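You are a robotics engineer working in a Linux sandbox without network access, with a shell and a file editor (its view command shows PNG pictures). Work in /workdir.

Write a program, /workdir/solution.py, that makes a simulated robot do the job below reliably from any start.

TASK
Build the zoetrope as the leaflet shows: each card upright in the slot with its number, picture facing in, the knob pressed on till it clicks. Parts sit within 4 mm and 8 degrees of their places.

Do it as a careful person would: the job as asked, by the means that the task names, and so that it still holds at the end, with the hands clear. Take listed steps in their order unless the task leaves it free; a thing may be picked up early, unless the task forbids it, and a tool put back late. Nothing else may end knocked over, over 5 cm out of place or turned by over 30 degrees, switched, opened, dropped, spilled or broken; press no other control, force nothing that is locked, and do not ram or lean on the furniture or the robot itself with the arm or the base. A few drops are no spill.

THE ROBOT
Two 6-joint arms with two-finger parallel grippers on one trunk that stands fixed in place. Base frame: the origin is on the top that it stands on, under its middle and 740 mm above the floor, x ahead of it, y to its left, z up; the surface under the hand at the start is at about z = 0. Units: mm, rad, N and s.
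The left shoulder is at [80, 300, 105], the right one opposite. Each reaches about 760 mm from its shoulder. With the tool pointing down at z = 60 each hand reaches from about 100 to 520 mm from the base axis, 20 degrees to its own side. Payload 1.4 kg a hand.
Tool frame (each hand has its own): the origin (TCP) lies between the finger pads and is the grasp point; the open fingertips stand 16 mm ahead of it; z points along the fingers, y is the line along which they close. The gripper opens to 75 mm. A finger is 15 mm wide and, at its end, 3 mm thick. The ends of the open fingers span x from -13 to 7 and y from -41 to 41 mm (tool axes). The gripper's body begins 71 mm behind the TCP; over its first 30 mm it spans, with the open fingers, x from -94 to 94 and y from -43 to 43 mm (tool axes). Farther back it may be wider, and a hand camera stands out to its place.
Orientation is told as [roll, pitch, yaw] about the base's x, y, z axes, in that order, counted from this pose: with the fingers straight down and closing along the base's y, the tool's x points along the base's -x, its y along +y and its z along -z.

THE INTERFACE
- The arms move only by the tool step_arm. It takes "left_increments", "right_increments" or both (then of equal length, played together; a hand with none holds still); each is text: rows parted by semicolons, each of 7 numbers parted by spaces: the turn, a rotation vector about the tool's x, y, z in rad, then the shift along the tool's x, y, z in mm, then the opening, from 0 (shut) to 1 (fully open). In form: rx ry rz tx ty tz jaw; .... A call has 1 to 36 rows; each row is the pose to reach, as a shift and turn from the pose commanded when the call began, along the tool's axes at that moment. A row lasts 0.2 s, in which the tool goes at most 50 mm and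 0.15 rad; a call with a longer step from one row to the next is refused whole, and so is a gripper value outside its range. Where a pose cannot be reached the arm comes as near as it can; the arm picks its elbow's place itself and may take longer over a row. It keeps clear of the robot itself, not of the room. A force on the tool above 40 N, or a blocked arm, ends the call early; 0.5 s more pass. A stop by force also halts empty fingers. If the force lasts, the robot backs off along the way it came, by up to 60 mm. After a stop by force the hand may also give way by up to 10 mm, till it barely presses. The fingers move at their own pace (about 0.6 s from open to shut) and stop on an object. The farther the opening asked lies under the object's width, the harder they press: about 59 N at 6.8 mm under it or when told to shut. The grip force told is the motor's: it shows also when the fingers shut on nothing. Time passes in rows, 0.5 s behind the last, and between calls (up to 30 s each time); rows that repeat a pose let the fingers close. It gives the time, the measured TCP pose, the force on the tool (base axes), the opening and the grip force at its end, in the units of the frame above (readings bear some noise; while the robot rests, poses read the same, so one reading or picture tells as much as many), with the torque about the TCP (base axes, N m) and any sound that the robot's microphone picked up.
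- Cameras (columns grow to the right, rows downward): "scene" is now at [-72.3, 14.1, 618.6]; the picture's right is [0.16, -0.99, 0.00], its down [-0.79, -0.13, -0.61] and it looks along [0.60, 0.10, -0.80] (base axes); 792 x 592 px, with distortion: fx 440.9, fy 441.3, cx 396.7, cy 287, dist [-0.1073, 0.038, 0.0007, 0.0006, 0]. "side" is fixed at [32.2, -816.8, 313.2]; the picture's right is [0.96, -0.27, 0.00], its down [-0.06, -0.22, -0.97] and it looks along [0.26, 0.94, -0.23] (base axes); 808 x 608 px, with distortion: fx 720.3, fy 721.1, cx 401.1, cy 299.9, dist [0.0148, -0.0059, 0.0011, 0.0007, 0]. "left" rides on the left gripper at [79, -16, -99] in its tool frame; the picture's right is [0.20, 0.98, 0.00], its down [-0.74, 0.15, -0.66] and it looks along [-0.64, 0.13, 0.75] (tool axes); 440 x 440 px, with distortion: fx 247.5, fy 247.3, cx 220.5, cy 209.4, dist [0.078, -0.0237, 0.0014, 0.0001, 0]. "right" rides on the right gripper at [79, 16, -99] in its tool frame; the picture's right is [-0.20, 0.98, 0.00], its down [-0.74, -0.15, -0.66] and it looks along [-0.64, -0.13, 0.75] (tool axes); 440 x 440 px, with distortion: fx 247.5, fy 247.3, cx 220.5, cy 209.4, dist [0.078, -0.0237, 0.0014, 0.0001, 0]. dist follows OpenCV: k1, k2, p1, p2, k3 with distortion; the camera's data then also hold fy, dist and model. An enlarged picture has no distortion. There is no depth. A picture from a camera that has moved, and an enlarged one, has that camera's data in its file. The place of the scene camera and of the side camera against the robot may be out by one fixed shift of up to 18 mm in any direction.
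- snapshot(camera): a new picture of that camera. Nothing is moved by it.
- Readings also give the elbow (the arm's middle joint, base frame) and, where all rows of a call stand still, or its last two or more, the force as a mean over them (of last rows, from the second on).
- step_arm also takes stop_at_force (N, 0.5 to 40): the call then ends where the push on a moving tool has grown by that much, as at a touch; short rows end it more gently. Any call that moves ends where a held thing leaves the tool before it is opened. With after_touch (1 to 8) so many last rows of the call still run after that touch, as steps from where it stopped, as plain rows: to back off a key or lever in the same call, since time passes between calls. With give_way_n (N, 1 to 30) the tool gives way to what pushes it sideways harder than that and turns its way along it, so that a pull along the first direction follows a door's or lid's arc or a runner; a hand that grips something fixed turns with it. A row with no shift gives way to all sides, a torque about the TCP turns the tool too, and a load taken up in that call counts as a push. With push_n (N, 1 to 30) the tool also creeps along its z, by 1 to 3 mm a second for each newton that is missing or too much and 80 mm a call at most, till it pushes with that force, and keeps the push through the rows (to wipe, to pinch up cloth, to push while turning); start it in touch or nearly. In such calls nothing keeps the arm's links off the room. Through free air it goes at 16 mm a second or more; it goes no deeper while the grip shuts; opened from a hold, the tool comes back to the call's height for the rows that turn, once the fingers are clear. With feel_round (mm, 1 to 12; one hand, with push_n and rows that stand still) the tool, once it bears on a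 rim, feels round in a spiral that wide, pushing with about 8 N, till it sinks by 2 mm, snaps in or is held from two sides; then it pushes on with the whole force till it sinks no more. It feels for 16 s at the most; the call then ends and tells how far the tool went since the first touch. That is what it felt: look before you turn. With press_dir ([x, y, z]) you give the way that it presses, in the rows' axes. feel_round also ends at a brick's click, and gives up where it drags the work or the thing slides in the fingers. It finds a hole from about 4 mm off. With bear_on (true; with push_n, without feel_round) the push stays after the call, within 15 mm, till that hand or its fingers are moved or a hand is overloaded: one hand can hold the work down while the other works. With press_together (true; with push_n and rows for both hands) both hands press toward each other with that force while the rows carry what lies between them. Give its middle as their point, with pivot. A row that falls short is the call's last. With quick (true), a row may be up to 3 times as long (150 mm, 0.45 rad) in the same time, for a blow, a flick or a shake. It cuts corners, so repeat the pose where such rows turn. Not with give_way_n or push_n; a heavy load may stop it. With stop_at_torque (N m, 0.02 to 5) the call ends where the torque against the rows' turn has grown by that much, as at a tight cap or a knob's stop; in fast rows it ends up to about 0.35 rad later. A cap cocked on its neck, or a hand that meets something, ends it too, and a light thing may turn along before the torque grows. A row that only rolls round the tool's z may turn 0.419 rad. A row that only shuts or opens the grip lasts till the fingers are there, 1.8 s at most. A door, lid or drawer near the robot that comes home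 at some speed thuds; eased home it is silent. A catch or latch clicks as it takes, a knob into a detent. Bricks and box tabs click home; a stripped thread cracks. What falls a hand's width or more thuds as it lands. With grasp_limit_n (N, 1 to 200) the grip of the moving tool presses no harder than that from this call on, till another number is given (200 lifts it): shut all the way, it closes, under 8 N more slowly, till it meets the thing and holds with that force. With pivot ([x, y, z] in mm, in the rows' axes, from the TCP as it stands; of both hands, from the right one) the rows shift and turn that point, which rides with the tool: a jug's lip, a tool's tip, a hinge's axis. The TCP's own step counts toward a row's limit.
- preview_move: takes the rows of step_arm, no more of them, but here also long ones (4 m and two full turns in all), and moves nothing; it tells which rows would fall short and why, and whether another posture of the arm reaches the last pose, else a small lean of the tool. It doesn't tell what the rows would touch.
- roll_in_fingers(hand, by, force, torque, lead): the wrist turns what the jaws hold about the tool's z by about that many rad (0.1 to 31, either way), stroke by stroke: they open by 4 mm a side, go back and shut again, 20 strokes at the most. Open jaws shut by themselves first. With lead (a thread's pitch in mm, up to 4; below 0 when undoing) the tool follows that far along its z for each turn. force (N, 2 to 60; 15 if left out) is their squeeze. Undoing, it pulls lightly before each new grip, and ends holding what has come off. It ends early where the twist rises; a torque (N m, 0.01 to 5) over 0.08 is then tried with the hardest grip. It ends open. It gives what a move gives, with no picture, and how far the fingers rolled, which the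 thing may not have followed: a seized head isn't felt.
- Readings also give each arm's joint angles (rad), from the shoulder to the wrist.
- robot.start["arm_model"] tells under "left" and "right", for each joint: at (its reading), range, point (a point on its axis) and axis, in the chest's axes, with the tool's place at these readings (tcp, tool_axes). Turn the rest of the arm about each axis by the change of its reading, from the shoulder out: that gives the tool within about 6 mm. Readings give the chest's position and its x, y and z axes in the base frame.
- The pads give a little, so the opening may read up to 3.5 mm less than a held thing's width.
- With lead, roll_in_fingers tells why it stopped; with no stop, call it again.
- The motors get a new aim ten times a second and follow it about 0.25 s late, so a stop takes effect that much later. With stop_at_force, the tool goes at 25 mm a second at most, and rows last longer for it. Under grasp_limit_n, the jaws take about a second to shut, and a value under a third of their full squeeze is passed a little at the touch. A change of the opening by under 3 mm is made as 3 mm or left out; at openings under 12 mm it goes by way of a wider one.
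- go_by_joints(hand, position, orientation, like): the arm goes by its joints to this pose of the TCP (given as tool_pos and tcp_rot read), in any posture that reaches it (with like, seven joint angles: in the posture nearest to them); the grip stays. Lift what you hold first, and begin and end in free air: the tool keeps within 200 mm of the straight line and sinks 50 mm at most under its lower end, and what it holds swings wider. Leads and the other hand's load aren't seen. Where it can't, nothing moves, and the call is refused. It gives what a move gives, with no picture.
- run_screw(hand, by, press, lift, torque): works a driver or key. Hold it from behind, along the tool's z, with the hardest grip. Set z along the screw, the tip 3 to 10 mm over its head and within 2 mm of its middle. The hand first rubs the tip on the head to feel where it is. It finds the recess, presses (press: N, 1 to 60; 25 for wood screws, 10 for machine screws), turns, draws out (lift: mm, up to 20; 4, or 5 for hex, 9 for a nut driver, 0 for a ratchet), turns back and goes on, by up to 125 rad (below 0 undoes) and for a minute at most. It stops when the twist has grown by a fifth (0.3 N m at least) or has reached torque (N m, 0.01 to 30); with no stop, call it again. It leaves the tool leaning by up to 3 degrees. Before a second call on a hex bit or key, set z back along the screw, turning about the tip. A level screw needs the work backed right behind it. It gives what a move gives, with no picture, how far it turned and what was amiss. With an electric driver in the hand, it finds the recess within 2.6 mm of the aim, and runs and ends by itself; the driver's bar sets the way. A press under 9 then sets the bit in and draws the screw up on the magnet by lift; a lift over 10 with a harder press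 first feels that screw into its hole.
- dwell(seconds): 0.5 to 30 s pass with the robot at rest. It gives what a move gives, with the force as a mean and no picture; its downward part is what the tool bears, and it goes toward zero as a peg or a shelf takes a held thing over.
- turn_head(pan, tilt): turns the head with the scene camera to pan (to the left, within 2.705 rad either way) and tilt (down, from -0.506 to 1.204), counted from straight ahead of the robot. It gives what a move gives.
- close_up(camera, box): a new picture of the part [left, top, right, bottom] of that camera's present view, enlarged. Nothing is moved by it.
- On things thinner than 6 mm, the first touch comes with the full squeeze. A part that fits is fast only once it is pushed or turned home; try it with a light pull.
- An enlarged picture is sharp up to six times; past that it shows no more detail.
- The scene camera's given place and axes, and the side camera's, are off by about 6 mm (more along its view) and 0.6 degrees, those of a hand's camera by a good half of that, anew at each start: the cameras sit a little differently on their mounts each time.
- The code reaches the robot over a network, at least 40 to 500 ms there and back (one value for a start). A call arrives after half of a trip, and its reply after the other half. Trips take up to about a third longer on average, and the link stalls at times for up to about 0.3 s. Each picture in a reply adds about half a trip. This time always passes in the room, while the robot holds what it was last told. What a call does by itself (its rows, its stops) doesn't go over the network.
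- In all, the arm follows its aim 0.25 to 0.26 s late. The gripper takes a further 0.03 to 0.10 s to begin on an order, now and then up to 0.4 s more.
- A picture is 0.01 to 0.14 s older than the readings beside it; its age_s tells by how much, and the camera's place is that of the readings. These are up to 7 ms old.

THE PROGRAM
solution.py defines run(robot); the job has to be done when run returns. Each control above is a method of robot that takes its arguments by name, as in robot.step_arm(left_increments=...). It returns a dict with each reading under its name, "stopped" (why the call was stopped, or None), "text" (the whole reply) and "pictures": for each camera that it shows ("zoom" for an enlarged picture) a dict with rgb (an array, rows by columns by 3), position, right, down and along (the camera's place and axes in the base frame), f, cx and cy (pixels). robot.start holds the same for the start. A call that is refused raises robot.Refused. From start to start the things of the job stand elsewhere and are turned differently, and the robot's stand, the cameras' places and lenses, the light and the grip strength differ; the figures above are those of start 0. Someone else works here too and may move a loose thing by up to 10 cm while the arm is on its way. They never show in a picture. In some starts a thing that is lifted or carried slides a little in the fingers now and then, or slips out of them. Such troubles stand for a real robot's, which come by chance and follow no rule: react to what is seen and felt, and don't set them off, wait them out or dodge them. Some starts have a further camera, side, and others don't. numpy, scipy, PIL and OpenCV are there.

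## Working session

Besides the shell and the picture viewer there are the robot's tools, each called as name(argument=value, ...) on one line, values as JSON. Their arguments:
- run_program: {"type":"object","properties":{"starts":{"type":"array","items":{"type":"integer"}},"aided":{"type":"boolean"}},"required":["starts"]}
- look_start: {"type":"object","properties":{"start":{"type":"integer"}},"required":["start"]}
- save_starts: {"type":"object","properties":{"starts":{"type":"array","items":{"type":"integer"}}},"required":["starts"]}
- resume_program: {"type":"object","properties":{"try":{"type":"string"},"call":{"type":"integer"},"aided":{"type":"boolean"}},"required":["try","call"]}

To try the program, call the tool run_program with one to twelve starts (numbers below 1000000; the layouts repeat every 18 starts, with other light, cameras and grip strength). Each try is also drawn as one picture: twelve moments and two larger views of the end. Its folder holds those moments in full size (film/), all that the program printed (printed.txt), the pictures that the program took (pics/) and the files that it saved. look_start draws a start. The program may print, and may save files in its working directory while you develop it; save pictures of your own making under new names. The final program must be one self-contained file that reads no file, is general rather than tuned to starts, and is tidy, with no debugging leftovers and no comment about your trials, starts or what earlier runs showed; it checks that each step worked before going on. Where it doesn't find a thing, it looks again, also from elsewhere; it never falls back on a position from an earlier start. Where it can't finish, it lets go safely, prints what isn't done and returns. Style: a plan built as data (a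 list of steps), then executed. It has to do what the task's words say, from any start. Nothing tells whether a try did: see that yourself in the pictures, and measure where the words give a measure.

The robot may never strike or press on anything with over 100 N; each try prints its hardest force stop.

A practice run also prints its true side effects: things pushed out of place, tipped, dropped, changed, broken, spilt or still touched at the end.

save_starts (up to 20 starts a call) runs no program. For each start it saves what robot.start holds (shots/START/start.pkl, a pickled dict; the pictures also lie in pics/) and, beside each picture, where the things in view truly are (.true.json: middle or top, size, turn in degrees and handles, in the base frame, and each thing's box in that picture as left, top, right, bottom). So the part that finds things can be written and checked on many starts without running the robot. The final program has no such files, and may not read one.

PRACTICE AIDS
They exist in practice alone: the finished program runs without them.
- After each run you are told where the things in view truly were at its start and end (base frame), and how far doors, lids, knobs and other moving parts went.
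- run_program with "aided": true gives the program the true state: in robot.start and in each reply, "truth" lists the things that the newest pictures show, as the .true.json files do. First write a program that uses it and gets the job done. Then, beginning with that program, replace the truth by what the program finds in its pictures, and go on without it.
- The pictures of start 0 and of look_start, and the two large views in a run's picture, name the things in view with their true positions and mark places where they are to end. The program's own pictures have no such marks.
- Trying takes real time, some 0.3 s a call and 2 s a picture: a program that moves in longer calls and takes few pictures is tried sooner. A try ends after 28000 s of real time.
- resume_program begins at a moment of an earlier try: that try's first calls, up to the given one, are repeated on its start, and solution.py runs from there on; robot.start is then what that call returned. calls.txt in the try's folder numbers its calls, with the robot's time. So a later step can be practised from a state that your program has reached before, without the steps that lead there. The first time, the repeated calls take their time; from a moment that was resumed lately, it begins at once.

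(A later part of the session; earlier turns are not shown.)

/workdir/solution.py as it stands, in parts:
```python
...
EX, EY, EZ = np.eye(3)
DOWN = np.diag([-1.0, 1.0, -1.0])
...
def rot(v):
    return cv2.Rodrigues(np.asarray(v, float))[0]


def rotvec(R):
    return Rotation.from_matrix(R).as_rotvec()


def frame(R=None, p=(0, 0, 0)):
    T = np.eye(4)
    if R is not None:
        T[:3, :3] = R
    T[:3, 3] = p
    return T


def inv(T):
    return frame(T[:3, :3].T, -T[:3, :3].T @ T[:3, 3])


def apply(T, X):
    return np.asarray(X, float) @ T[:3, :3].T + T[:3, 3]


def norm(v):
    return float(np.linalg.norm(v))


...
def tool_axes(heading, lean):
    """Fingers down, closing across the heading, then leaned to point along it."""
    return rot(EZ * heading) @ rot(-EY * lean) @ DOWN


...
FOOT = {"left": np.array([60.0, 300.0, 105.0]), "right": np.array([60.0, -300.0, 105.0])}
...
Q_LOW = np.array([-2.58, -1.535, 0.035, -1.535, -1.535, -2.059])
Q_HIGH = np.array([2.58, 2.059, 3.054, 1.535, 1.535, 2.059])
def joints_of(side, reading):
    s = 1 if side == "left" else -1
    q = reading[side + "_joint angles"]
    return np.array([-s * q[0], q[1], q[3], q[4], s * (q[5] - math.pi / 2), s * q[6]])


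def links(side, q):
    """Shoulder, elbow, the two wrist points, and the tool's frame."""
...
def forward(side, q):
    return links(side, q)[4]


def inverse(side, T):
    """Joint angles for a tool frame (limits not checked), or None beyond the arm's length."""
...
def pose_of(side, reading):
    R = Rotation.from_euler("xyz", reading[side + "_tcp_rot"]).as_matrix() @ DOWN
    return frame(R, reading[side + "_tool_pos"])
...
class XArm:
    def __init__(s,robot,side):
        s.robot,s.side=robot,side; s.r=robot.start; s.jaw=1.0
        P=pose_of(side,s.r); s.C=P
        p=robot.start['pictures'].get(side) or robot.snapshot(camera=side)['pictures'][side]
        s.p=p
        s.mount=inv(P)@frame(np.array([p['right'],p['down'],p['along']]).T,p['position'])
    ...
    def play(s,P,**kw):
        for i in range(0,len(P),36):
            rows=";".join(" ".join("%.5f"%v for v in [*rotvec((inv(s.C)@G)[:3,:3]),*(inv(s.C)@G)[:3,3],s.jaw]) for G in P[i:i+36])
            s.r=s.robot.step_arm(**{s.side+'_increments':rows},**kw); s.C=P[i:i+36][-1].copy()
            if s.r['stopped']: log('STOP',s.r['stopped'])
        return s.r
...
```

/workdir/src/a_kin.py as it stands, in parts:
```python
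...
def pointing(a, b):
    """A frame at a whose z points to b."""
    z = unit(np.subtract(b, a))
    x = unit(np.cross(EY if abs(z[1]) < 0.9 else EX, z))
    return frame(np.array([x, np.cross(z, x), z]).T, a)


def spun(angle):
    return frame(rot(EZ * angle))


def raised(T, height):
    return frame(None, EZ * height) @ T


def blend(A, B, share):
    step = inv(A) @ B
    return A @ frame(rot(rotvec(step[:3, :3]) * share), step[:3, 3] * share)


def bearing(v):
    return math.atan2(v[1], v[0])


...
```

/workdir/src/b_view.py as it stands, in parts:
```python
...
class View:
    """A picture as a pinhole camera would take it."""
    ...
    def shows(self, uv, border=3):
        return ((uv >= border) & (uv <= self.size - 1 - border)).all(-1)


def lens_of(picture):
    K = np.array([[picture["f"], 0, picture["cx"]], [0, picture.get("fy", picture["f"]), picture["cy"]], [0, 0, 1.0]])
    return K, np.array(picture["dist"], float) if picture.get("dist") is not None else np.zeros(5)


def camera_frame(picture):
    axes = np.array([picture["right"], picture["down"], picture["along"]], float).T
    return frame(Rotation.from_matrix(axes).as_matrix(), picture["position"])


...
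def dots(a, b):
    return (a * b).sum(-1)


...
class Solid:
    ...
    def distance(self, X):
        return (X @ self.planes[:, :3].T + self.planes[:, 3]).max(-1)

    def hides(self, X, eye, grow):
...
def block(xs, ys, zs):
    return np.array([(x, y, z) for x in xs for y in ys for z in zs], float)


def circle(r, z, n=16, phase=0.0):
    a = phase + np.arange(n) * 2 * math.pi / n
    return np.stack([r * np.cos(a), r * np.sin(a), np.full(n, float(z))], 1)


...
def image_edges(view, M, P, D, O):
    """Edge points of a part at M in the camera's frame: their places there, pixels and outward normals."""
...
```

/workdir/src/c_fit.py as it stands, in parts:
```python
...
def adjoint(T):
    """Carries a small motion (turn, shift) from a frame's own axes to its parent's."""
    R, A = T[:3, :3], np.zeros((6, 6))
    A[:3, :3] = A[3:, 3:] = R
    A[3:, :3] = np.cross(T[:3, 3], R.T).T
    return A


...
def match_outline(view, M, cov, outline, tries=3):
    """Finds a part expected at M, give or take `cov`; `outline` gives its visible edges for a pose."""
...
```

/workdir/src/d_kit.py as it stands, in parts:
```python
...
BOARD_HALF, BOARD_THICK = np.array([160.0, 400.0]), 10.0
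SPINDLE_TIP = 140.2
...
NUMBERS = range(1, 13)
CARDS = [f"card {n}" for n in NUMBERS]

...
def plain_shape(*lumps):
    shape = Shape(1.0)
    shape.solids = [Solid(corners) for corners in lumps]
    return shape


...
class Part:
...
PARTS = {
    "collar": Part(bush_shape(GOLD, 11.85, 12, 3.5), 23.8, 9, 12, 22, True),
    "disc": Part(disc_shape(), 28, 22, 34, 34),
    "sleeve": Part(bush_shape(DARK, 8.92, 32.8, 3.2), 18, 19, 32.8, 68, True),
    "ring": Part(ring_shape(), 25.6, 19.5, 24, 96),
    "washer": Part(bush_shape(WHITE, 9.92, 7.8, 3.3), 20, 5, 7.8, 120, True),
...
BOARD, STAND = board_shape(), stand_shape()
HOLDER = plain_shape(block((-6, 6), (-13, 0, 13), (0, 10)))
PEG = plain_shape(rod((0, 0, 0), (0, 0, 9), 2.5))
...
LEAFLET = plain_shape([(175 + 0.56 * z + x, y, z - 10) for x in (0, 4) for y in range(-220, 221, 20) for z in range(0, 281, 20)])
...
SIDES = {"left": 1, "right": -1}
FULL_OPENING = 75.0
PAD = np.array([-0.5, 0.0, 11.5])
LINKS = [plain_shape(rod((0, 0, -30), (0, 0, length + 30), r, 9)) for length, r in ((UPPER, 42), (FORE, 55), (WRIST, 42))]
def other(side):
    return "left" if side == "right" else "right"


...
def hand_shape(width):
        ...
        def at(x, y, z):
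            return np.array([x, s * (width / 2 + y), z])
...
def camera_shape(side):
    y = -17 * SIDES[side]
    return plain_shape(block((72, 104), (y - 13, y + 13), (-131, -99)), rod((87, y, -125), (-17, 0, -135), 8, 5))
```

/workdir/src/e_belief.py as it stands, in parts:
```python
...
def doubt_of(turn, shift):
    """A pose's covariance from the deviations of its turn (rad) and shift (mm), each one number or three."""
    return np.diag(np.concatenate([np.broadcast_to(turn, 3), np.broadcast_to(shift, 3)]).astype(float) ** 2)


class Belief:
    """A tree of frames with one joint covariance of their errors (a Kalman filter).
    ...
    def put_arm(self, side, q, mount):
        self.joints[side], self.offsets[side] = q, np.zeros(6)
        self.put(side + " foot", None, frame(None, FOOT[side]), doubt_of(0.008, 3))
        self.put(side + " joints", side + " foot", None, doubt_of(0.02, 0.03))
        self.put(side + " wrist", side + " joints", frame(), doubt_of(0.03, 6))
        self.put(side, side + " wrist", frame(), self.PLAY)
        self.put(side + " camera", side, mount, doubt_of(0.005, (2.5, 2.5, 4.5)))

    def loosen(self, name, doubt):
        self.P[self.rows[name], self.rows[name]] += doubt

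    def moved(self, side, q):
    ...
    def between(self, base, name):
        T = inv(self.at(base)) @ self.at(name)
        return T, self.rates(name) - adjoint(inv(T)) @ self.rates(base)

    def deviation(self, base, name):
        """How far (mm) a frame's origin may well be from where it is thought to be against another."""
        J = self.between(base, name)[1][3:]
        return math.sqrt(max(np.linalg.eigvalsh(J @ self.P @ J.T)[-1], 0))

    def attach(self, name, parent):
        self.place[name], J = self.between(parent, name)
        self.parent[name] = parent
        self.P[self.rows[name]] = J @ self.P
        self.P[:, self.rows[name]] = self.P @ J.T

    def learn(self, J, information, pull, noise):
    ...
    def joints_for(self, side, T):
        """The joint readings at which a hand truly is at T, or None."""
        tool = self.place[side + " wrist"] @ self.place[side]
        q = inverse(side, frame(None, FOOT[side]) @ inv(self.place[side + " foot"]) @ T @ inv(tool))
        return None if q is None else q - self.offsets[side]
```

```bash
cd /workdir && cat > src/f_rig.py <<'E'


# ---------------------------------------------------------------- moving and looking

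class Trouble(Exception):
    """Something did not go as it should."""


def joint_margin(q):
    return -1.0 if q is None else float(min((q - Q_LOW).min(), (Q_HIGH - q).min()))


def stride(A, B):
    """The length of a move in mm, a turn counting by its arc at 330 mm."""
    step = inv(A) @ B
    return max(norm(step[:3, 3]), 330 * norm(rotvec(step[:3, :3])))


def paced(side, path, pace):
    """A joint path cut into rows of at most `pace` mm, with a gentle start and end."""
    poses = [forward(side, q) for q in path]
    way = np.cumsum([0] + [stride(A, B) / pace + 1e-6 for A, B in zip(poses, poses[1:])])
    speeds = np.ones(math.ceil(way[-1]) + 1)
    speeds[[0, -1]] = 0.5
    return np.array([np.interp(np.cumsum(speeds) / speeds.sum() * way[-1], way, joint) for joint in np.transpose(path)]).T


def drawn_back(side, q, level, back):
    """A posture like q, with the hand at least at a height and nearer to the shoulder."""
    T = forward(side, q)
    T = raised(T, max(0, level - T[2, 3]))
    for pull in range(back, 400, 30):
        new = inverse(side, frame(None, -pull * rot(EZ * q[0])[:, 0]) @ T)
        if new is not None:
            return np.clip(new, Q_LOW + 0.03, Q_HIGH - 0.03)
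    return q


def gap(bodies, cloud, least=40.0):
    for T, shape in bodies:
        X = cloud - apply(T, shape.middle)
        X = apply(inv(T), cloud[dots(X, X) < (shape.radius + max(least, 0)) ** 2])
        if len(X):
            least = min(least, *(solid.distance(X).min() for solid in shape.solids))
    return least


class Arm:
    """One arm's last orders and readings, and what its joints lag by."""

    def __init__(self, side):
        self.side, self.camera, self.held = side, camera_shape(side), None
        self.aim, self.jaw, self.width = None, FULL_OPENING, FULL_OPENING
        self.sag, self.friction = np.zeros(6), np.array([1.5, 4, 5, 6, 5, 5]) / 1000

    def row(self, T, jaw):
        step = inv(self.aim) @ T
        return " ".join(f"{v:.5f}" for v in (*rotvec(step[:3, :3]), *step[:3, 3], jaw / FULL_OPENING))


class Rig:
    """The robot's arms and cameras, tied to the belief."""

    def __init__(self, robot):
        self.robot, self.belief, self.lenses = robot, Belief(), {}
        self.arms = {side: Arm(side) for side in SIDES}
        self.at = self.belief.at
        for camera in ("scene", *SIDES):
            picture = robot.start["pictures"].get(camera) or robot.snapshot(camera=camera)["pictures"][camera]
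            self.lenses[camera] = (*lens_of(picture), np.array(picture["rgb"].shape[1::-1]))
            if camera in SIDES:
                pose = pose_of(camera, robot.start)
                self.belief.put_arm(camera, inverse(camera, pose), inv(pose) @ camera_frame(picture))
                self.belief.put(camera + " base", None, frame(None, FOOT[camera] * (1, 1, 0)), shape=ARM_BASE)
            else:
                self.belief.put("mast", None, frame(), doubt_of(0, 9), MAST)
                self.belief.put("head", "mast", camera_frame(picture))
                self.belief.put("scene camera", "head", frame(), doubt_of(0.012, (5, 5, 8)))
        self.read(robot.start)

    def read(self, reply):
        self.reply = reply
        for side, arm in self.arms.items():
            q = inverse(side, pose_of(side, reply))
            self.belief.moved(side, joints_of(side, reply) if q is None else q)
            arm.width = reply[side + "_width"]

    # Room

    def arm_bodies(self, side, q=None, width=None):
        """Hand, camera, wrist, forearm and upper arm, as (frame, shape)."""
        belief, arm = self.belief, self.arms[side]
        *points, T = links(side, (belief.joints[side] if q is None else q) + belief.offsets[side])
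        foot = belief.place[side + " foot"] @ frame(None, -FOOT[side])
        hand = foot @ T @ belief.place[side + " wrist"] @ belief.place[side]
        limbs = [(foot @ pointing(a, b), shape) for a, b, shape in zip(points, points[1:], LINKS)]
        return [(hand, hand_shape(round(arm.width if width is None else width, 1))), (hand, arm.camera)] + limbs[::-1]

    def things(self, but=()):
        return [(self.at(name), shape) for name, shape in self.belief.shape.items() if name not in but]

    def obstacles(self, but=(), arm=None):
        bodies = self.things(but) + (self.arm_bodies(arm) if arm else [])
        return np.vstack([apply(T, shape.cloud) for T, shape in bodies])

    def floor(self, X, margin=0.0):
        if "board" not in self.belief.shape:
            return np.zeros(np.shape(X)[:-1])
        board = self.at("board")
        over = (np.abs(apply(inv(board), X)[..., :2]) < BOARD_HALF + margin).all(-1)
        return board[2, 3] - BOARD_THICK * ~over

    def headroom(self, bodies):
        X = np.vstack([apply(T, shape.cloud) for T, shape in bodies])
        return float((X[:, 2] - self.floor(X, 2)).min())

    def room(self, side, q, cloud, width=None):
        """The clearance of an arm and its load in a posture."""
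        bodies, held = self.arm_bodies(side, q, width)[:4], self.arms[side].held
        if held:
            bodies.append((bodies[0][0] @ self.belief.place[held], self.belief.shape[held]))
        return min(gap(bodies, cloud), self.headroom(bodies))

    # Moving

    def take_aim(self, side, rise=0.0):
        """Orders a pose outright, since rows count from the last order, which is unknown at first and after a stop."""
        q = self.belief.joints[side]
        T = forward(side, drawn_back(side, q, forward(side, q)[2, 3] + rise, 0))
        angles = Rotation.from_matrix(T[:3, :3] @ DOWN).as_euler("xyz")
        self.read(self.robot.go_by_joints(hand=side, position=T[:3, 3].tolist(), orientation=angles.tolist()))
        self.arms[side].aim = T

    def drive(self, side, path, pace=38.0, jaw=None, free=True, rest=2, **options):
        """Follows a joint path and tells by how much (mm, base axes) the hand fell short of its end."""
        arm, q, way, poses = self.arms[side], self.belief.joints[side], np.zeros(6), []
        arm.jaw = arm.jaw if jaw is None else jaw
        for goal in paced(side, [q, *path], pace):
            q, way = goal, np.clip(way + (goal - q) / 0.0008, -1, 1)
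            poses.append(forward(side, np.clip(q + arm.sag + arm.friction * way, Q_LOW, Q_HIGH)))
        poses += poses[-1:] * rest
        for k in range(0, len(poses), 36):
            self.send(side, poses[k:k + 36], **options)
        if free:
            miss = np.clip(q - self.belief.joints[side], -0.01, 0.01) * (np.abs(way) == 1)
            arm.sag += 0.3 * miss
            arm.friction = np.clip(arm.friction + 0.25 * miss * way, 0, 0.03)
        return forward(side, q)[:3, 3] - forward(side, self.belief.joints[side])[:3, 3]

    def send(self, side, poses, **options):
        arm = self.arms[side]
        self.read(self.robot.step_arm(**{side + "_increments": "; ".join(arm.row(T, arm.jaw) for T in poses)}, **options))
        arm.aim = poses[-1]
        if self.reply["stopped"]:
            arm.aim = pose_of(side, self.reply)
            raise Trouble(f"the {side} arm stopped: {self.reply['stopped']}")

    def grip(self, side, jaw, **options):
        arm = self.arms[side]
        arm.jaw = jaw
        self.send(side, [arm.aim] * 2, **options)

    def line(self, side, *goals, **options):
        """Takes the hand along straight lines through true poses."""
        poses, path = (self.at(side), *goals), []
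        for A, B in zip(poses, poses[1:]):
            n = math.ceil(stride(A, B) / 8 + 0.01)
            path += [self.belief.joints_for(side, blend(A, B, (k + 1) / n)) for k in range(n)]
        if min(map(joint_margin, path)) < -0.05:
            raise Trouble(f"the {side} arm can't reach")
        return self.drive(side, path, **options)

    def route(self, side, goal, jaw):
        """The shortest of some joint paths, rising ever higher, that keeps clear of everything."""
        start, arm = self.belief.joints[side], self.arms[side]
        cloud, width = self.obstacles([arm.held], other(side)), arm.width if jaw is None else jaw
        ends = [(forward(side, q)[:3, 3], self.room(side, q, cloud, width)) for q in (start, goal)]

        def clear(q, margin):
            p = forward(side, q)[:3, 3]
            return self.room(side, q, cloud, width) > min(margin, *(room - 3 + margin * math.dist(p, end) / 200 for end, room in ends))

        top = max(end[2] for end, _ in ends)
        detours = sorted(product((0, 40, 90, 150, 220), (0, 70, 150)), key=sum)
        for margin, (rise, back) in product((25, 12), [(-1000, 0)] + detours):
            stops = [start, drawn_back(side, start, top + rise, back), drawn_back(side, goal, top + rise, back), goal]
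            path = [q for a, b in zip(stops, stops[1:]) for q in np.linspace(a, b, math.ceil(norm(b - a) / 0.05) + 1)[1:]]
            if all(clear(q, margin) for q in path[2::4] + path):
                return path + [goal]
        raise Trouble(f"the {side} arm has no clear way")

    def travel(self, side, T, jaw=None, **options):
        goal = self.belief.joints_for(side, T)
        if joint_margin(goal) < -0.1:
            raise Trouble(f"the {side} arm can't reach")
        self.drive(side, self.route(side, np.clip(goal, Q_LOW + 0.02, Q_HIGH - 0.02), jaw), jaw=jaw, **options)

    # Looking

    def picture(self, camera, X=None, margin=0.0):
        """A new view, enlarged to hold the points X with a margin (mm) where that pays."""
        K, dist, size = self.lenses[camera]
        if X is not None:
            Y = apply(inv(self.at(camera + " camera")), X)
            depth = np.maximum(Y[:, 2:], 30)
            xy = np.clip(np.vstack([(Y[:, :2] + s * margin) / depth for s in (-1, 1)]), -1.1, 1.1)
            uv = cv2.projectPoints(np.insert(xy, 2, 1, axis=1), np.zeros(3), np.zeros(3), K, dist)[0][:, 0].clip(0, size)
            half = size * max(1 / 6, (np.ptp(uv, axis=0) / size).max()) / 2
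            if half[0] < 0.45 * size[0]:
                middle = np.clip((uv.min(0) + uv.max(0)) / 2, half, size - half)
                box = [int(v) for v in (*(middle - half), *(middle + half))]
                return View(self.robot.close_up(camera=camera, box=box)["pictures"]["zoom"], camera)
        return View(self.robot.snapshot(camera=camera)["pictures"][camera], camera)

    def outliner(self, camera, name, shape, eye=None):
        """A function that gives the edges of a thing, at a pose in the camera's frame, which nothing else hides."""
        eye = self.at(camera + " camera") if eye is None else eye
        screens = [(T, body, 1.0) for T, body in self.things((name, "board"))]
        for side in SIDES:
            hand, *rest = self.arm_bodies(side)
            screens += [(*hand, 1.0 if side in (camera, self.belief.parent.get(name)) else 4.0)] * (name != side)
            screens += [(*body, 4.0) for body in rest[2 * (side == camera):]]
        screens = [(inv(eye) @ T, body, grow) for T, body, grow in screens]
        middles = np.array([apply(T, body.middle) for T, body, _ in screens])
        radii = np.array([body.radius + grow + shape.radius for _, body, grow in screens])

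        def outline(M):
            edges = shape.outline(inv(M)[:3, 3])
            Y, aim = apply(M, edges[0]), apply(M, shape.middle)
            seen = np.ones(len(Y), bool)
            apart = np.linalg.norm(middles - np.clip(middles @ aim / (aim @ aim), 0, 1)[:, None] * aim, axis=1)
            for T, body, grow in (screens[k] for k in np.flatnonzero(apart < radii)):
                X, origin = apply(inv(T), Y), inv(T)[:3, 3]
                for solid in body.solids:
                    seen &= ~solid.hides(X, origin, grow)
            return [column[seen] for column in edges]
        return outline

    def match(self, view, name, shape=None, slack=0):
        """Looks for a thing where it is thought to be. Gives the match and what the belief would learn by it."""
        shape = shape or self.belief.shape[name]
        M, J = self.belief.between(view.camera + " camera", name)
        eye, size = inv(M)[:3, 3], min(shape.radius, 80)
        far = math.dist(eye, shape.middle)
        A = adjoint(pointing(shape.middle, eye))
        noise = A @ doubt_of(0.002 + 0.12 / size, (0.08 + far / 4000, 0.08 + far / 4000, 0.2 + 0.14 * far / size)) @ A.T
        found = match_outline(view, M, J @ self.belief.P @ J.T + noise + slack, self.outliner(view.camera, name, shape))
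        return found, found and (J, found.information, found.pull, noise)

    def sight(self, view, name, shape=None, least=0.33):
        found, lesson = self.match(view, name, shape)
        good = bool(found) and found.count >= 16 and found.score >= least and found.surprise < 40
        if good:
            self.belief.learn(*lesson)
        return good

    def look(self, camera, *names, frame_by=None):
        """Takes one picture of some things and gives the names of those that it shows."""
        X = np.vstack([apply(self.at(name), self.belief.shape[name].cloud) for name in names]) if frame_by is None else frame_by
        view = self.picture(camera, X, 5 + 3 * max(self.belief.deviation(camera + " camera", name) for name in names))
        if camera in SIDES and not self.arms[camera].held:
            self.sight(view, camera, hand_shape(self.arms[camera].width), 0.45)
        return [name for name in names if self.sight(view, name)]
E
python3 - <<'E'
s=open('/workdir/src/d_kit.py').read()
s=s.replace('''MAST = ''','''ARM_BASE = plain_shape(block((-45, 0, 45), (-100, -50, 0, 50, 100), (0, 8)), rod((0, 0, 0), (0, 0, 110), 50, 5))
MAST = ''')
open('/workdir/src/d_kit.py','w').write(s)
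E
cat > devlog.py <<'E'


import os, pickle, time, traceback
np.set_printoptions(precision=1, suppress=True, linewidth=220)
LOG = open('log.txt', 'a'); CALLS = [0]; T0 = time.time(); os.makedirs('dbg', exist_ok=True)
def log(*a): print('%3d' % CALLS[0], *a, file=LOG, flush=True)
def show(T): return '%s r%s' % (T[:3, 3], np.degrees(rotvec(T[:3, :3])))
class Counted:
    def __init__(s, r): s.__dict__['r'] = r
    def __getattr__(s, k):
        v = getattr(s.r, k)
        if k in ('start', 'Refused'): return v
        def f(**kw):
            CALLS[0] += 1
            try: out = v(**kw)
            except s.r.Refused as e:
                log('REFUSED', k, e); raise
            if out.get('stopped'): log('STOPPED', out['stopped'])
            for key in out:
                if 'sound' in key or 'hear' in key: log('SOUND', key, out[key])
            known = ('left', 'right', 'chest', 'head pan', 'time_s', 'truth')
            extra = [l for l in out.get('text', '').split('\n') if l.strip() and not l.startswith(known)]
            if extra and k not in ('snapshot', 'close_up'): log('TEXT', ' | '.join(extra)[:400])
            return out
        return f
_drive, _match, _picture, _grip = Rig.drive, Rig.match, Rig.picture, Rig.grip
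def drive(s, side, path, *a, **k):
    q0 = s.belief.joints[side]; t = time.time()
    m = _drive(s, side, path, *a, **k)
    log('drive', side, 'by', forward(side, path[-1])[:3, 3] - forward(side, q0)[:3, 3], 'short', m, 'dq', (path[-1] - s.belief.joints[side]) * 1000, 'F', s.reply[side + '_ft_force'], 'w', s.arms[side].width, '%.1fs' % (time.time() - t))
    return m
def grip(s, side, jaw, **k):
    _grip(s, side, jaw, **k); log('grip', side, jaw, '->', s.arms[side].width, s.reply[side + '_grasp_force'], 'F', s.reply[side + '_ft_force'])
def picture(s, *a, **k):
    v = _picture(s, *a, **k); v.n = CALLS[0]; v.dbg = v.rgb[..., ::-1].copy(); cv2.imwrite('dbg/%03d.jpg' % v.n, v.dbg)
    if KEEP: pickle.dump((dict(rgb=cv2.imencode('.jpg', v.rgb, [1, 97])[1], f=v.f[0], fy=v.f[1], cx=v.c[0], cy=v.c[1]), v.camera, state_of(s)), open('dbg/%03d.pkl' % v.n, 'wb'))
    return v
KEEP = True
def state_of(s):
    b = s.belief
    return dict(belief=dict(parent=dict(b.parent), place=dict(b.place), rows=dict(b.rows), joints=dict(b.joints), offsets={k: v.copy() for k, v in b.offsets.items()}, P=b.P.astype(np.float32) if 0 else b.P.copy()),
                arms={k: {n: v for n, v in vars(a).items() if n != 'camera'} for k, a in s.arms.items()}, lenses=s.lenses, shapes=list(b.shape))
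def shape_named(n):
    return PARTS[n].shape if n in PARTS else dict(board=BOARD, stand=STAND, holder=HOLDER, peg=PEG, leaflet=LEAFLET, mast=MAST, left=ARM_BASE, right=ARM_BASE).get(n.split()[0])
def restore(s, st):
    vars(s.belief).update(st['belief']); s.lenses = st['lenses']
    for k, a in st['arms'].items(): vars(s.arms[k]).update(a)
    s.belief.shape = {n: shape_named(n) for n in st['shapes'] if shape_named(n)}
def match(s, view, name, shape=None, slack=0):
    t = time.time(); m, lesson = _match(s, view, name, shape, slack)
    if m is None: log('  see', view.camera, name, 'nothing')
    else:
        R = s.at(name)[:3, :3]
        log('  see', view.camera, name, 'score %.2f n %d sur %.1f' % (m.score, m.count, m.surprise), 'step', R @ m.step[3:], np.degrees(R @ m.step[:3]), '%.2fs' % (time.time() - t))
        if hasattr(view, 'dbg'):
            e = s.outliner(view.camera, name, shape or s.belief.shape[name])(m.M); uv = image_edges(view, m.M, *e[:3])[1]
            for p in uv[view.shows(uv)]: cv2.circle(view.dbg, tuple(np.round(p * 8).astype(int)), 6, (0, 255, 0) if m.score > .33 else (0, 0, 255), -1, cv2.LINE_AA, 3)
            cv2.imwrite('dbg/%03d.jpg' % view.n, view.dbg)
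    return m, lesson
Rig.drive, Rig.match, Rig.picture, Rig.grip = drive, match, picture, grip
E
cat > x4.py <<'E'
def grip_frame(name, heading, lean):
    R = tool_axes(heading, lean)
    return frame(R, EZ * PARTS[name].grip - R @ PAD)
def park(rig, side, jaw=None): rig.travel(side, frame(tool_axes(0.9 * SIDES[side], 0.6), (230, 520 * SIDES[side], 260)), jaw)
def aided(rig):
    b = rig.belief; tr = rig.robot.start['truth']
    b.put('board', None, frame(None, (360, 30, 10)), doubt_of((.002, .002, .02), (5, 5, 2)), BOARD)
    b.put('stand', 'board', frame(), doubt_of(.002, (3, 3, .2)), STAND)
    b.put('leaflet', 'board', frame(), shape=LEAFLET)
    def put(n, p, yaw=0): b.put(n, 'board', frame(rot(EZ * np.radians(yaw)), np.array(p) - (360, 30, 10)), doubt_of((.005, .005, .03), (2, 2, .3)), PARTS[n].shape)
    put('collar', (144, 96, 0)); put('disc', (237, 359, 10), 148); put('sleeve', (509, 364, 10)); put('ring', (435, 220, 10), -90); put('washer', (250, 140, 18)); put('knob', (255, 86, 10))
    for n, (x, y) in zip((11, 3, 8, 6, 12, 5, 9, 1, 7, 2, 10, 4), product((450, 355, 260), (-105, -177, -249, -321))):
        put(f'card {n}', (x, y, 10)); b.put(f'holder {n}', 'board', b.place[f'card {n}'].copy(), shape=HOLDER); b.loosen(f'card {n}', doubt_of((0, .03, 0), 0))
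def viewpose(rig, side, X, az, el, d, off=25):
    R = tool_axes(np.radians(az), np.radians(90 - el - off)); az, el = np.radians([az, el])
    c = np.array(X) - d * np.array([np.cos(az) * np.cos(el), np.sin(az) * np.cos(el), -np.sin(el)])
    return frame(R, c - R @ rig.belief.place[side + ' camera'][:3, 3])
def pick(rig, side, name, H, extra=16, lift=45):
    b = rig.belief; G = lambda h: raised(rig.at(name) @ H, h)
    rig.travel(side, G(50), PARTS[name].width + extra); rig.look(side, name)
    rig.line(side, G(22)); rig.look(side, name)
    rig.line(side, G(0), pace=12); rig.look(side, name); log('grasp error', show(inv(rig.at(side)) @ G(0)))
    rig.grip(side, 0, grasp_limit_n=30)
    b.attach(name, side); rig.arms[side].held = name; b.loosen(name, doubt_of(.04, 1.0)); log('in hand', show(H @ b.place[name]))
    rig.line(side, raised(rig.at(side), lift), pace=20); rig.look(side, name); log('in hand', show(H @ b.place[name]))
def thread(rig, side, name, lean, stop):
    b = rig.belief; part = PARTS[name]
    T = rig.at(name); H = grip_frame(name, bearing(T[:3, 3] - FOOT[side]) - bearing(T[:3, 0]), np.radians(lean))
    pick(rig, side, name, H)
    def G(h):
        S = rig.at('stand'); I = inv(b.place[name])
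        return S @ frame(rot(EZ * (bearing(S[:3, 3] - FOOT[side]) + np.pi / 2 - bearing(I[:3, 1]) - bearing(S[:3, 0]))), (0, 0, h)) @ I
    def measure(wide=False):
        X = np.vstack([apply(rig.at(name), part.shape.cloud), apply(rig.at('stand'), [(0, 0, 100), (0, 0, 140)])])
        for cam in (side, other(side), 'scene') if wide else (side, other(side)):
            rig.look(cam, 'stand', name, frame_by=None if wide else X); log('rel', cam, show(b.between('stand', name)[0] @ spun(-bearing(b.between('stand', name)[0][:3, 0]))), '%.2f' % b.deviation('stand', name))
    top = SPINDLE_TIP - (5.4 if name == 'ring' else 0)
    rig.travel(side, G(top + 25)); b.loosen(name, doubt_of(.02, .5)); measure(True)
    rig.line(side, G(top + 6), pace=12); measure()
    rig.line(side, G(top + 3), pace=4); measure()
    m = rig.line(side, G(top - 8), pace=3, free=False); measure()
    if m[2] < -3: raise Trouble('blocked')
    for h in np.linspace(top - 8, part.seat + stop, math.ceil((top - 8 - part.seat - stop) / 40) + 1)[1:]:
        rig.line(side, G(h), pace=8, free=False); measure()
    rig.grip(side, part.width + 14); rig.arms[side].held = None
    b.attach(name, 'stand'); b.put(name, 'stand', raised(spun(bearing(b.place[name][:3, 0])), part.seat), doubt_of((.01, .01, .05), (.3, .3, 2)))
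    rig.line(side, raised(rig.at(side), SPINDLE_TIP + 15 - part.seat - stop), pace=25)
    measure(True)
def run(robot):
    rig = Rig(Counted(robot))
    try:
        for s in SIDES: rig.take_aim(s, 40)
        for s in SIDES:
            park(rig, s)
            for w in (75, 14):
                if w != 75: rig.grip(s, w)
                h = hand_shape(rig.arms[s].width); rig.sight(rig.picture(s, apply(rig.at(s), h.rows[:, :3]), 10), s, h)
        aided(rig)
        rig.look('scene', 'board', 'stand', 'disc', 'ring')
        for n in ('stand', 'disc', 'collar', 'sleeve'): rig.look('scene', n)
        rig.travel('right', viewpose(rig, 'right', (360, 30, 130), 48, 20, 300, 35), 75); rig.look('right', 'stand')
        thread(rig, 'left', 'collar', 30, 32)
        thread(rig, 'left', 'disc', 25, 12)
        thread(rig, 'left', 'sleeve', 30, 3)
    except Exception: log(traceback.format_exc())
    pickle.dump(state_of(rig), open('end.pkl', 'wb')); log('time', time.time() - T0)
E
cat src/[a-f]_*.py devlog.py x4.py > solution.py && python3 -c "import ast;ast.parse(open('solution.py').read())"; df -h . | tail -1
```

```text
/dev/vda        252G  1.7G   80G   3% /
```

run_program(starts=[0], aided=true)

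```text
start 0: the program ran to its end; ended at 63 s after 58 calls; force stops 0; side effects: none; picture: runs/006_start0/film.png
truly, at the start (base frame, mm): bearing collar middle [144.0, 96.0, 6.0], turned -127.0 degrees; slotted disc middle [237.0, 359.0, 27.0], turned 148.0 degrees; spacer sleeve middle [509.0, 364.0, 26.0], turned 141.0 degrees; picture card middle [260.0, -105.0, 41.0], turned -90.0 degrees; picture card middle [260.0, -177.0, 41.0], turned -90.0 degrees; picture card middle [260.0, -249.0, 41.0], turned -90.0 degrees; picture card middle [260.0, -321.0, 41.0], turned -90.0 degrees; picture card middle [355.0, -105.0, 41.0], turned -90.0 degrees; picture card middle [355.0, -177.0, 41.0], turned -90.0 degrees; picture card middle [355.0, -249.0, 41.0], turned -90.0 degrees; picture card middle [355.0, -321.0, 41.0], turned -90.0 degrees; picture card middle [450.0, -105.0, 41.0], turned -90.0 degrees; picture card middle [450.0, -177.0, 41.0], turned -90.0 degrees; picture card middle [450.0, -249.0, 41.0], turned -90.0 degrees; picture card middle [450.0, -321.0, 41.0], turned -90.0 degrees; top ring middle [435.0, 220.0, 22.0], turned -90.0 degrees
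truly, at the end (base frame, mm): bearing collar middle [360.0, 30.0, 42.0], turned -100.0 degrees; slotted disc middle [237.0, 359.0, 27.0], turned 148.0 degrees; spacer sleeve middle [509.0, 364.0, 26.0], turned 141.0 degrees; picture card middle [260.0, -105.0, 41.0], turned -90.0 degrees; picture card middle [260.0, -177.0, 41.0], turned -90.0 degrees; picture card middle [260.0, -249.0, 41.0], turned -90.0 degrees; picture card middle [260.0, -321.0, 41.0], turned -90.0 degrees; picture card middle [355.0, -105.0, 41.0], turned -90.0 degrees; picture card middle [355.0, -177.0, 41.0], turned -90.0 degrees; picture card middle [355.0, -249.0, 41.0], turned -90.0 degrees; picture card middle [355.0, -321.0, 41.0], turned -90.0 degrees; picture card middle [450.0, -105.0, 41.0], turned -90.0 degrees; picture card middle [450.0, -177.0, 41.0], turned -90.0 degrees; picture card middle [450.0, -249.0, 41.0], turned -90.0 degrees; picture card middle [450.0, -321.0, 41.0], turned -90.0 degrees; top ring middle [435.0, 220.0, 22.0], turned -90.0 degrees
```

```bash
cd /workdir && cut -c1-200 runs/006_start0/log.txt
```

```text
  3 drive left by [-188.8  224.1   97. ] short [ 2.4 -0.1  1.8] dq [-4.2 -3.3 -0.5 -8.2 -5.1 -1.4] F [1.4, 2.2, 2.2] w 75.2 2.5s
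  4   see left left score 0.87 n 222 sur 2.2 step [-1.5 -3.9 -1.8] [-0.1 -0.1 -0.1] 0.03s
  5 grip left 14 -> 14.4 0.1 F [1.5, 2.1, 3.7]
  6   see left left score 0.96 n 198 sur 0.7 step [0.2 0.3 0. ] [ 0.2 -0.1 -0. ] 0.03s
  7 drive right by [-195.  -223.3   91.8] short [ 0.9 -0.5  1.2] dq [ 1.3 -1.2 -1.5 -4.4  0.5  0.5] F [2.0, -1.7, 2.3] w 75.2 2.5s
  8   see right right score 0.99 n 222 sur 1.2 step [-2.3  1.7 -0.9] [0.2 0.2 0. ] 0.03s
  9 grip right 14 -> 14.4 0.1 F [1.6, 0.0, 1.5]
 10   see right right score 0.99 n 198 sur 1.1 step [-0.3  0.4  0. ] [ 0.2  0.2 -0. ] 0.04s
 11   see scene board score 0.92 n 126 sur 1.2 step [  1.8   3.6 -10.1] [ 0.3 -0.2 -0.1] 0.04s
 11   see scene stand nothing
 11   see scene disc score 0.52 n 793 sur 0.3 step [-0.2  0.2 -0.6] [-0.  -0.2  0.4] 0.07s
 11   see scene ring score 0.92 n 388 sur 0.7 step [ 1.   0.  -1.2] [ 0.1 -0.1 -0.1] 0.05s
 12   see scene stand nothing
 13   see scene disc score 0.65 n 791 sur 1.0 step [-0.1 -0.5  0.4] [ 0.2 -0.1 -0. ] 0.09s
 14   see scene collar score 0.92 n 189 sur 1.2 step [-2.7 -1.9  5.4] [ 0.  -0.3  0. ] 0.05s
 15   see scene sleeve score 0.90 n 182 sur 0.1 step [ 0.3 -0.3  0.2] [ 0.1 -0.1 -0. ] 0.06s
 16 drive right by [ 35.2 416.8 -62.6] short [ 0.6  0.8 -0. ] dq [ 4.8  3.1 -2.  -1.5 -7.7 -2.5] F [1.2, 0.6, 1.0] w 75.2 3.4s
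 17   see right right score 0.93 n 186 sur 0.3 step [ 0.1  0.1 -0.1] [-0.  0.  0.] 0.02s
 17   see right stand score 0.85 n 239 sur 0.6 step [ 2.   2.6 -0.7] [ 0.1  1.1 -0.5] 0.03s
 18 drive left by [ -86.4 -419.  -189.7] short [ 0.1 -1.3 -0.2] dq [-2.6  9.3 -4.3 -1.8 -1.3 -7.8] F [0.8, -2.9, 1.3] w 39.2 3.8s
 19   see left left score 0.99 n 152 sur 2.3 step [-0.4  0.6  0.2] [0.2 0.2 0.1] 0.03s
 19   see left collar score 0.83 n 171 sur 1.5 step [ -5.1 -11.5   6.5] [-3.   1.3  0.8] 0.02s
 20 drive left by [ -3.6  -9.7 -21.9] short [-0.5 -0.9 -0.2] dq [ 0.8  1.3  1.  -4.4 -2.7 11.5] F [0.5, 0.5, 1.8] w 39.2 1.2s
 21   see left left score 0.99 n 16 sur 4.3 step [-0.5  0.8  0.2] [ 0.2  0.1 -0. ] 0.03s
 21   see left collar score 0.83 n 165 sur 2.7 step [-2.1  0.1  0.1] [-0.2  0.4  0.1] 0.04s
 22 drive left by [ -2.1  -1.7 -22.5] short [-0.  -1.1 -4. ] dq [  1.9   6.1  16.4 -28.9  -2.9   7.9] F [0.1, 0.6, 1.6] w 39.2 1.0s
 23   see left left score 0.99 n 45 sur 3.4 step [-0.4  0.7  0. ] [0.2 0.1 0.2] 0.02s
 23   see left collar score 0.90 n 159 sur 0.7 step [-0.7  0.2 -0.3] [-0.   0.2  0. ] 0.02s
 23 grasp error [ 1.4 -0.7  4.3] r[ 0.1 -0.4 -0.6]
 24 grip left 0 -> 22.4 28.4 F [-0.9, 2.1, 3.4]
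 24 in hand [-1.3 -0.8 -4.3] r[-0.4  0.2  0.2]
 25 drive left by [-0.   0.5 45.1] short [-0.5  0.  -3.9] dq [ -3.9   4.   12.8 -14.    4.1   6.7] F [-0.9, -0.4, -3.2] w 22.4 2.9s
 26   see left collar score 0.91 n 112 sur 2.4 step [1.5 0.3 0.4] [-0.1  0.2 -0.1] 0.03s
 26 in hand [ 0.1 -0.4 -3.8] r[-0.5  0.4  0.1]
 27 drive left by [216.8 -67.  125.8] short [-0.6  2.1 -0.4] dq [  4.  -18.6  27.9 -19.3  -1.7   3.6] F [3.4, -3.7, 3.3] w 22.4 5.5s
 28   see left stand score 0.91 n 134 sur 0.3 step [ 1.2  3.5 -0.5] [0.2 0.2 0.4] 0.02s
 28   see left collar score 0.85 n 108 sur 1.6 step [ 1.5 -1.4 -1.1] [-0.4 -0.1  0. ] 0.03s
 28 rel left [ -0.7  -5.7 165.7] r[ 0.1  0.1 -0. ] 1.83
 29   see right right score 0.95 n 107 sur 0.6 step [ 0.1  0.1 -0.1] [ 0.1  0.  -0.1] 0.02s
 29   see right stand score 0.84 n 239 sur 0.2 step [-0.1 -0.1  0.1] [-0.  -0.1  0.3] 0.03s
 29   see right collar score 0.83 n 83 sur 2.2 step [ 0.6  1.1 -0.7] [ 1.  -0.  -0.3] 0.02s
 29 rel right [ -0.8  -5.6 165.4] r[0.6 0.1 0. ] 0.44
 30   see scene stand nothing
 30   see scene collar nothing
 30 rel scene [ -0.8  -5.6 165.4] r[0.6 0.1 0. ] 0.44
 31 drive left by [  0.9   5.6 -19.2] short [-0.4  1.1 -1.1] dq [  0.2  -9.4  16.9 -12.    3.3   2.6] F [3.7, -3.6, 2.9] w 22.4 2.1s
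 32   see left stand score 0.94 n 39 sur 0.6 step [ 0.3 -0.9 -0.2] [-0.2  0.1  0. ] 0.03s
 32   see left collar score 0.76 n 109 sur 0.7 step [ 0.3 -0.2 -0.2] [-0.5  0.1  0. ] 0.02s
 32 rel left [  0.   -0.7 147.3] r[ 0.1  0.2 -0. ] 1.07
 33   see right right score 0.91 n 16 sur 1.0 step [-0.3 -0.3 -0.2] [-0.1  0.1  0.1] 0.03s
 33   see right stand score 0.80 n 50 sur 1.2 step [-0.5 -0.1  0.3] [-0.   0.1  0. ] 0.02s
 33   see right collar score 0.90 n 78 sur 1.2 step [-0.9 -1.9  0.7] [ 0.4 -0.3 -0.2] 0.06s
 33 rel right [  0.4  -1.  147.3] r[0.2 0.1 0. ] 0.32
 34 drive left by [-0.5  1.  -4.1] short [-0.3  0.7 -1.7] dq [ 1.1 -3.9 11.6 -7.8 -0.7  0.2] F [3.7, -3.1, 3.0] w 22.4 2.4s
 35   see left stand score 0.96 n 36 sur 1.5 step [ 0.7  0.4 -0.2] [ 0.1 -0.   0.1] 0.03s
 35   see left collar score 0.76 n 110 sur 0.6 step [-0.2  0.2  0.1] [-0.4  0.2  0. ] 0.02s
 35 rel left [ -0.1  -1.  144.9] r[-0.1  0.1  0. ] 0.51
 36   see right right score 0.91 n 14 sur 1.0 step [-0.3 -0.3 -0.2] [-0.1  0.   0.1] 0.02s
 36   see right stand score 0.79 n 50 sur 0.6 step [-0.3 -0.1  0.2] [-0.   0.1 -0.1] 0.05s
 36   see right collar score 0.91 n 78 sur 0.5 step [-1.4 -1.6  0.5] [ 0.2 -0.2 -0. ] 0.02s
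 36 rel right [ -0.1  -1.  144.8] r[-0.1  0.   0. ] 0.27
 37 drive left by [  0.1   0.8 -12.6] short [ 0.6  0.5 -0.5] dq [ 1.5  0.6  1.3 -1.3  0.9 -1.1] F [3.9, -3.9, 1.7] w 22.4 3.3s
 38   see left stand score 0.96 n 27 sur 0.1 step [ 0.1 -0.2 -0. ] [ 0. -0. -0.] 0.03s
 38   see left collar score 0.75 n 111 sur 2.1 step [-0.7  0.7  0.5] [ 0.1 -0.  -0. ] 0.02s
 38 rel left [ -0.6  -0.3 132.7] r[-0.1  0.   0. ] 0.78
 39   see right right score 0.91 n 12 sur 0.5 step [-0.2 -0.2 -0.1] [-0.   0.   0.1] 0.03s
 39   see right stand score 0.80 n 39 sur 0.3 step [-0.2 -0.3  0.2] [-0.  -0.1 -0. ] 0.03s
 39   see right collar score 0.90 n 75 sur 1.0 step [-1.1 -1.8  0.9] [ 0.3 -0.1 -0. ] 0.03s
 39 rel right [ -0.2  -0.5 132.9] r[ 0.  0. -0.] 0.26
 40 drive left by [  0.3   0.1 -39.8] short [ 0.4 -0.3 -0.5] dq [ 0.4  3.3 -2.2  0.4 -0.6 -1. ] F [2.9, -4.1, 2.1] w 22.4 5.4s
 41   see left stand score 0.89 n 42 sur 0.4 step [ 0.7 -0.5 -0.4] [ 0.  0. -0.] 0.04s
 41   see left collar score 0.84 n 91 sur 0.8 step [-0.7  0.5  0.4] [-0.   0.1 -0. ] 0.04s
 41 rel left [-1.   0.9 93.9] r[-0.1 -0.1 -0. ] 0.98
 42   see right right nothing
 42   see right stand score 0.83 n 17 sur 0.0 step [-0.1 -0.   0. ] [ 0.  0. -0.] 0.02s
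 42   see right collar score 0.82 n 75 sur 1.9 step [ 0.5 -0.8 -0.3] [ 0.5  0.3 -0. ] 0.02s
 42 rel right [-0.2  0.4 93.5] r[ 0.  0. -0.] 0.21
 43 drive left by [  0.3  -0.7 -39.5] short [ 0.9 -0.   2.4] dq [ 1.4 -3.2 -3.9  1.8  0.1 -0.7] F [-0.8, 0.6, 1.3] w 22.4 8.0s
 44   see left stand score 0.95 n 89 sur 2.7 step [-0.3 -0.5 -1.5] [ 0.3  0.4 -0.1] 0.02s
 44   see left collar score 0.88 n 91 sur 0.6 step [-0.7  0.5  0.4] [-0.1 -0.1 -0. ] 0.02s
 44 rel left [-1.   0.9 53. ] r[-0.1 -0.   0. ] 1.02
 45   see right right nothing
 45   see right stand score 0.89 n 40 sur 0.3 step [0.2 0.1 0. ] [ 0.  -0.1  0. ] 0.05s
 45   see right collar score 0.90 n 74 sur 1.5 step [ 0.3 -1.  -0.2] [0.4 0.  0. ] 0.02s
 45 rel right [-0.2  0.3 52.4] r[-0. -0.  0.] 0.24
 46 grip left 37.8 -> 37.6 0.1 F [1.1, -1.4, 0.4]
 47 drive left by [ -0.1   1.  101.2] short [-2.3  1.6 -2.2] dq [-2.  -6.9 14.9 -2.   3.4  2.6] F [-3.9, 3.2, -3.4] w 37.6 2.0s
 48   see left left score 0.94 n 98 sur 0.6 step [-0.  -0.   0.1] [0.  0.1 0. ] 0.05s
 48   see left stand score 0.87 n 142 sur 0.1 step [-0.5 -0.4 -0. ] [0.  0.1 0. ] 0.02s
 48   see left collar score 0.63 n 94 sur 2.4 step [-0.4  0.4  3.7] [-0.5 -0.3  0.2] 0.02s
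 48 rel left [ 0.1  0.  24.5] r[-0.2 -0.1  0. ] 0.72
 49   see right right score 0.95 n 44 sur 0.2 step [0.1 0.2 0.1] [ 0.1 -0.  -0. ] 0.04s
 49   see right stand score 0.86 n 222 sur 0.4 step [ 0.1 -0.1  0.1] [-0.1 -0.   0.1] 0.02s
 49   see right collar score 0.75 n 136 sur 1.7 step [0.1 0.4 0.7] [ 0.1  0.1 -0. ] 0.02s
 49 rel right [-0.1  0.2 25.4] r[-0.2 -0.1  0. ] 0.28
 50   see scene stand nothing
 50   see scene collar nothing
 50 rel scene [-0.1  0.2 25.4] r[-0.2 -0.1  0. ] 0.28
 51 drive left by [-119.2  326.2  -96. ] short [-1.2 -0.7 -0.4] dq [ 5.7 10.6 -6.7 11.8 -9.4 -5.6] F [1.8, 0.0, 1.6] w 43.6 2.8s
 52   see left left score 0.99 n 222 sur 0.4 step [ 0.1 -0.1  0. ] [-0.1 -0.  -0.1] 0.02s
 52   see left disc score 0.63 n 650 sur 2.8 step [-3.1  6.8 -1. ] [0.7 0.6 1.9] 0.03s
 53 drive left by [ -3.4   5.3 -29.5] short [ -3.6   4.4 -21.5] dq [ 17.8  10.9  76.9 -72.3  11.   -4.3] F [1.0, -0.6, 3.5] w 43.6 0.8s
 54   see left left score 0.99 n 222 sur 0.2 step [ 0.1 -0.   0. ] [-0.  -0.  -0.1] 0.02s
 54   see left disc score 0.70 n 653 sur 1.3 step [-0.3  0.6 -0.3] [ 0.2  0.2 -0. ] 0.03s
 55 drive left by [ -3.7   4.7 -43.8] short [ -4.2   4.6 -44. ] dq [  15.7   24.5  160.7 -168.4   15.5   -5.3] F [0.7, -0.7, 1.8] w 43.6 1.2s
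 56   see left left score 0.99 n 222 sur 0.1 step [0.1 0.  0. ] [-0.  -0.  -0.1] 0.04s
 56   see left disc score 0.70 n 652 sur 1.6 step [ 0.  -0.2 -0.2] [-0.   0.1  0. ] 0.06s
 56 grasp error [21.7  6.  38.2] r[-1.3  1.  -0.6]
 57 grip left 0 -> 0.0 45.6 F [0.7, -1.2, 3.2]
 57 in hand [  8.1  -0.3 -43.6] r[ 0.5 -1.5  1. ]
 58 REFUSED step_arm row 1 steps farther than a row can; nothing moved
 58 Traceback (most recent call last):
  File "solution.py", line 1158, in run
    thread(rig, 'left', 'disc', 25, 12)
    ~~~~~~^^^^^^^^^^^^^^^^^^^^^^^^^^^^^
  File "solution.py", line 1124, in thread
    pick(rig, side, name, H)
    ~~~~^^^^^^^^^^^^^^^^^^^^
  File "solution.py", line 1120, in pick
    rig.line(side, raised(rig.at(side), lift), pace=20); rig.look(side, name); log('in hand', show(H @ b.place[name]))
    ~~~~~~~~^^^^^^^^^^^^^^^^^^^^^^^^^^^^^^^^^^^^^^^^^^^
  File "solution.py", line 943, in line
    return self.drive(side, path, **options)
           ~~~~~~~~~~^^^^^^^^^^^^^^^^^^^^^^^
  File "solution.py", line 1064, in drive
    m = _drive(s, side, path, *a, **k)
  File "solution.py", line 915, in drive
    self.send(side, poses[k:k + 36], **options)
    ~~~~~~~~~^^^^^^^^^^^^^^^^^^^^^^^^^^^^^^^^^^
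  File "solution.py", line 924, in send
    self.read(self.robot.step_arm(**{side + "_increments": "; ".join(arm.row(T, arm.jaw) for T in poses)}, **options))
              ~~~~~~~~~~~~~~~~~~~^^^^^^^^^^^^^^^^^^^^^^^^^^^^^^^^^^^^^^^^^^^^^^^^^^^^^^^^^^^^^^^^^^^^^^^^^^^^^^^^^^^^
  File "solution.py", line 1050, in f
    try: out = v(**kw)
               ~^^^^^^
           ~~~~~~~~~~~~^^
Refused: row 1 steps farther than a row can; nothing moved

 58 time 94.56367874145508
```

```bash
cd /workdir && sed -n '52,55p' runs/006_start0/calls.txt | cut -c1-300; cat > x5.py <<'E'
def run(robot):
    rig = Rig(Counted(robot)); D = []
    s = 'left'; arm = rig.arms[s]
    rig.take_aim(s, 40); log(rig.reply['text'])
    def go(T, pace, rest, after=0):
        arm.sag[:] = 0; arm.friction[:] = 0
        q0 = rig.belief.joints[s]; c0 = inverse(s, arm.aim); n = math.ceil(stride(arm.aim, T) / pace + .01)
        rig.send(s, [blend(arm.aim, T, (k + 1) / n) for k in range(n)] + [T] * rest); c = inverse(s, T)
        log('n', n, rest, 'dc', (c - c0) * 1000, 'dq', (rig.belief.joints[s] - q0) * 1000, 'lag', (c - rig.belief.joints[s]) * 1000, T[:3, 3] - pose_of(s, rig.reply)[:3, 3], rig.reply['time_s'])
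        for k in range(after):
            if k % 2: rig.send(s, [T] * 3)
            else: rig.read(rig.robot.dwell(seconds=1.0))
            log('     ', 'rows' if k % 2 else 'dwell', 'lag', (c - rig.belief.joints[s]) * 1000, T[:3, 3] - pose_of(s, rig.reply)[:3, 3], rig.reply['time_s'])
    try:
        T = frame(tool_axes(-.6, .5), (360, 100, 190)); go(T, 35, 0, 4)
        go(raised(T, -60), 30, 0, 4); go(T, 30, 0, 4); go(raised(T, -60), 4, 0, 2); go(T, 4, 0, 2)
        for d in [(0, 0, -1), (0, 0, -2), (0, 0, -3), (0, 0, -4), (1, 0, -4), (2, 0, -4), (3, 0, -4), (3, 1, -4), (3, 2, -4), (3, 3, -4), (2, 2, -4), (1, 1, -4), (0, 0, -4)]:
            go(frame(None, d) @ T, 30, 2)
        T = frame(tool_axes(.3, .44), (237, 359, 110)); go(raised(T, 60), 35, 2); go(T, 35, 2); go(raised(T, -40), 10, 2); log(rig.reply['text'])
        log(robot.preview_move(left_increments=arm.row(raised(T, -70), 75))); log(robot.preview_move(left_increments=arm.row(raised(T, 20), 75)))
    except Exception: log(traceback.format_exc())
E
cat src/[a-f]_*.py devlog.py x5.py > solution.py
```

```text
52 57.6 s snapshot
53 58.6 s step_arm
54 58.7 s close_up
55 60.1 s step_arm
```

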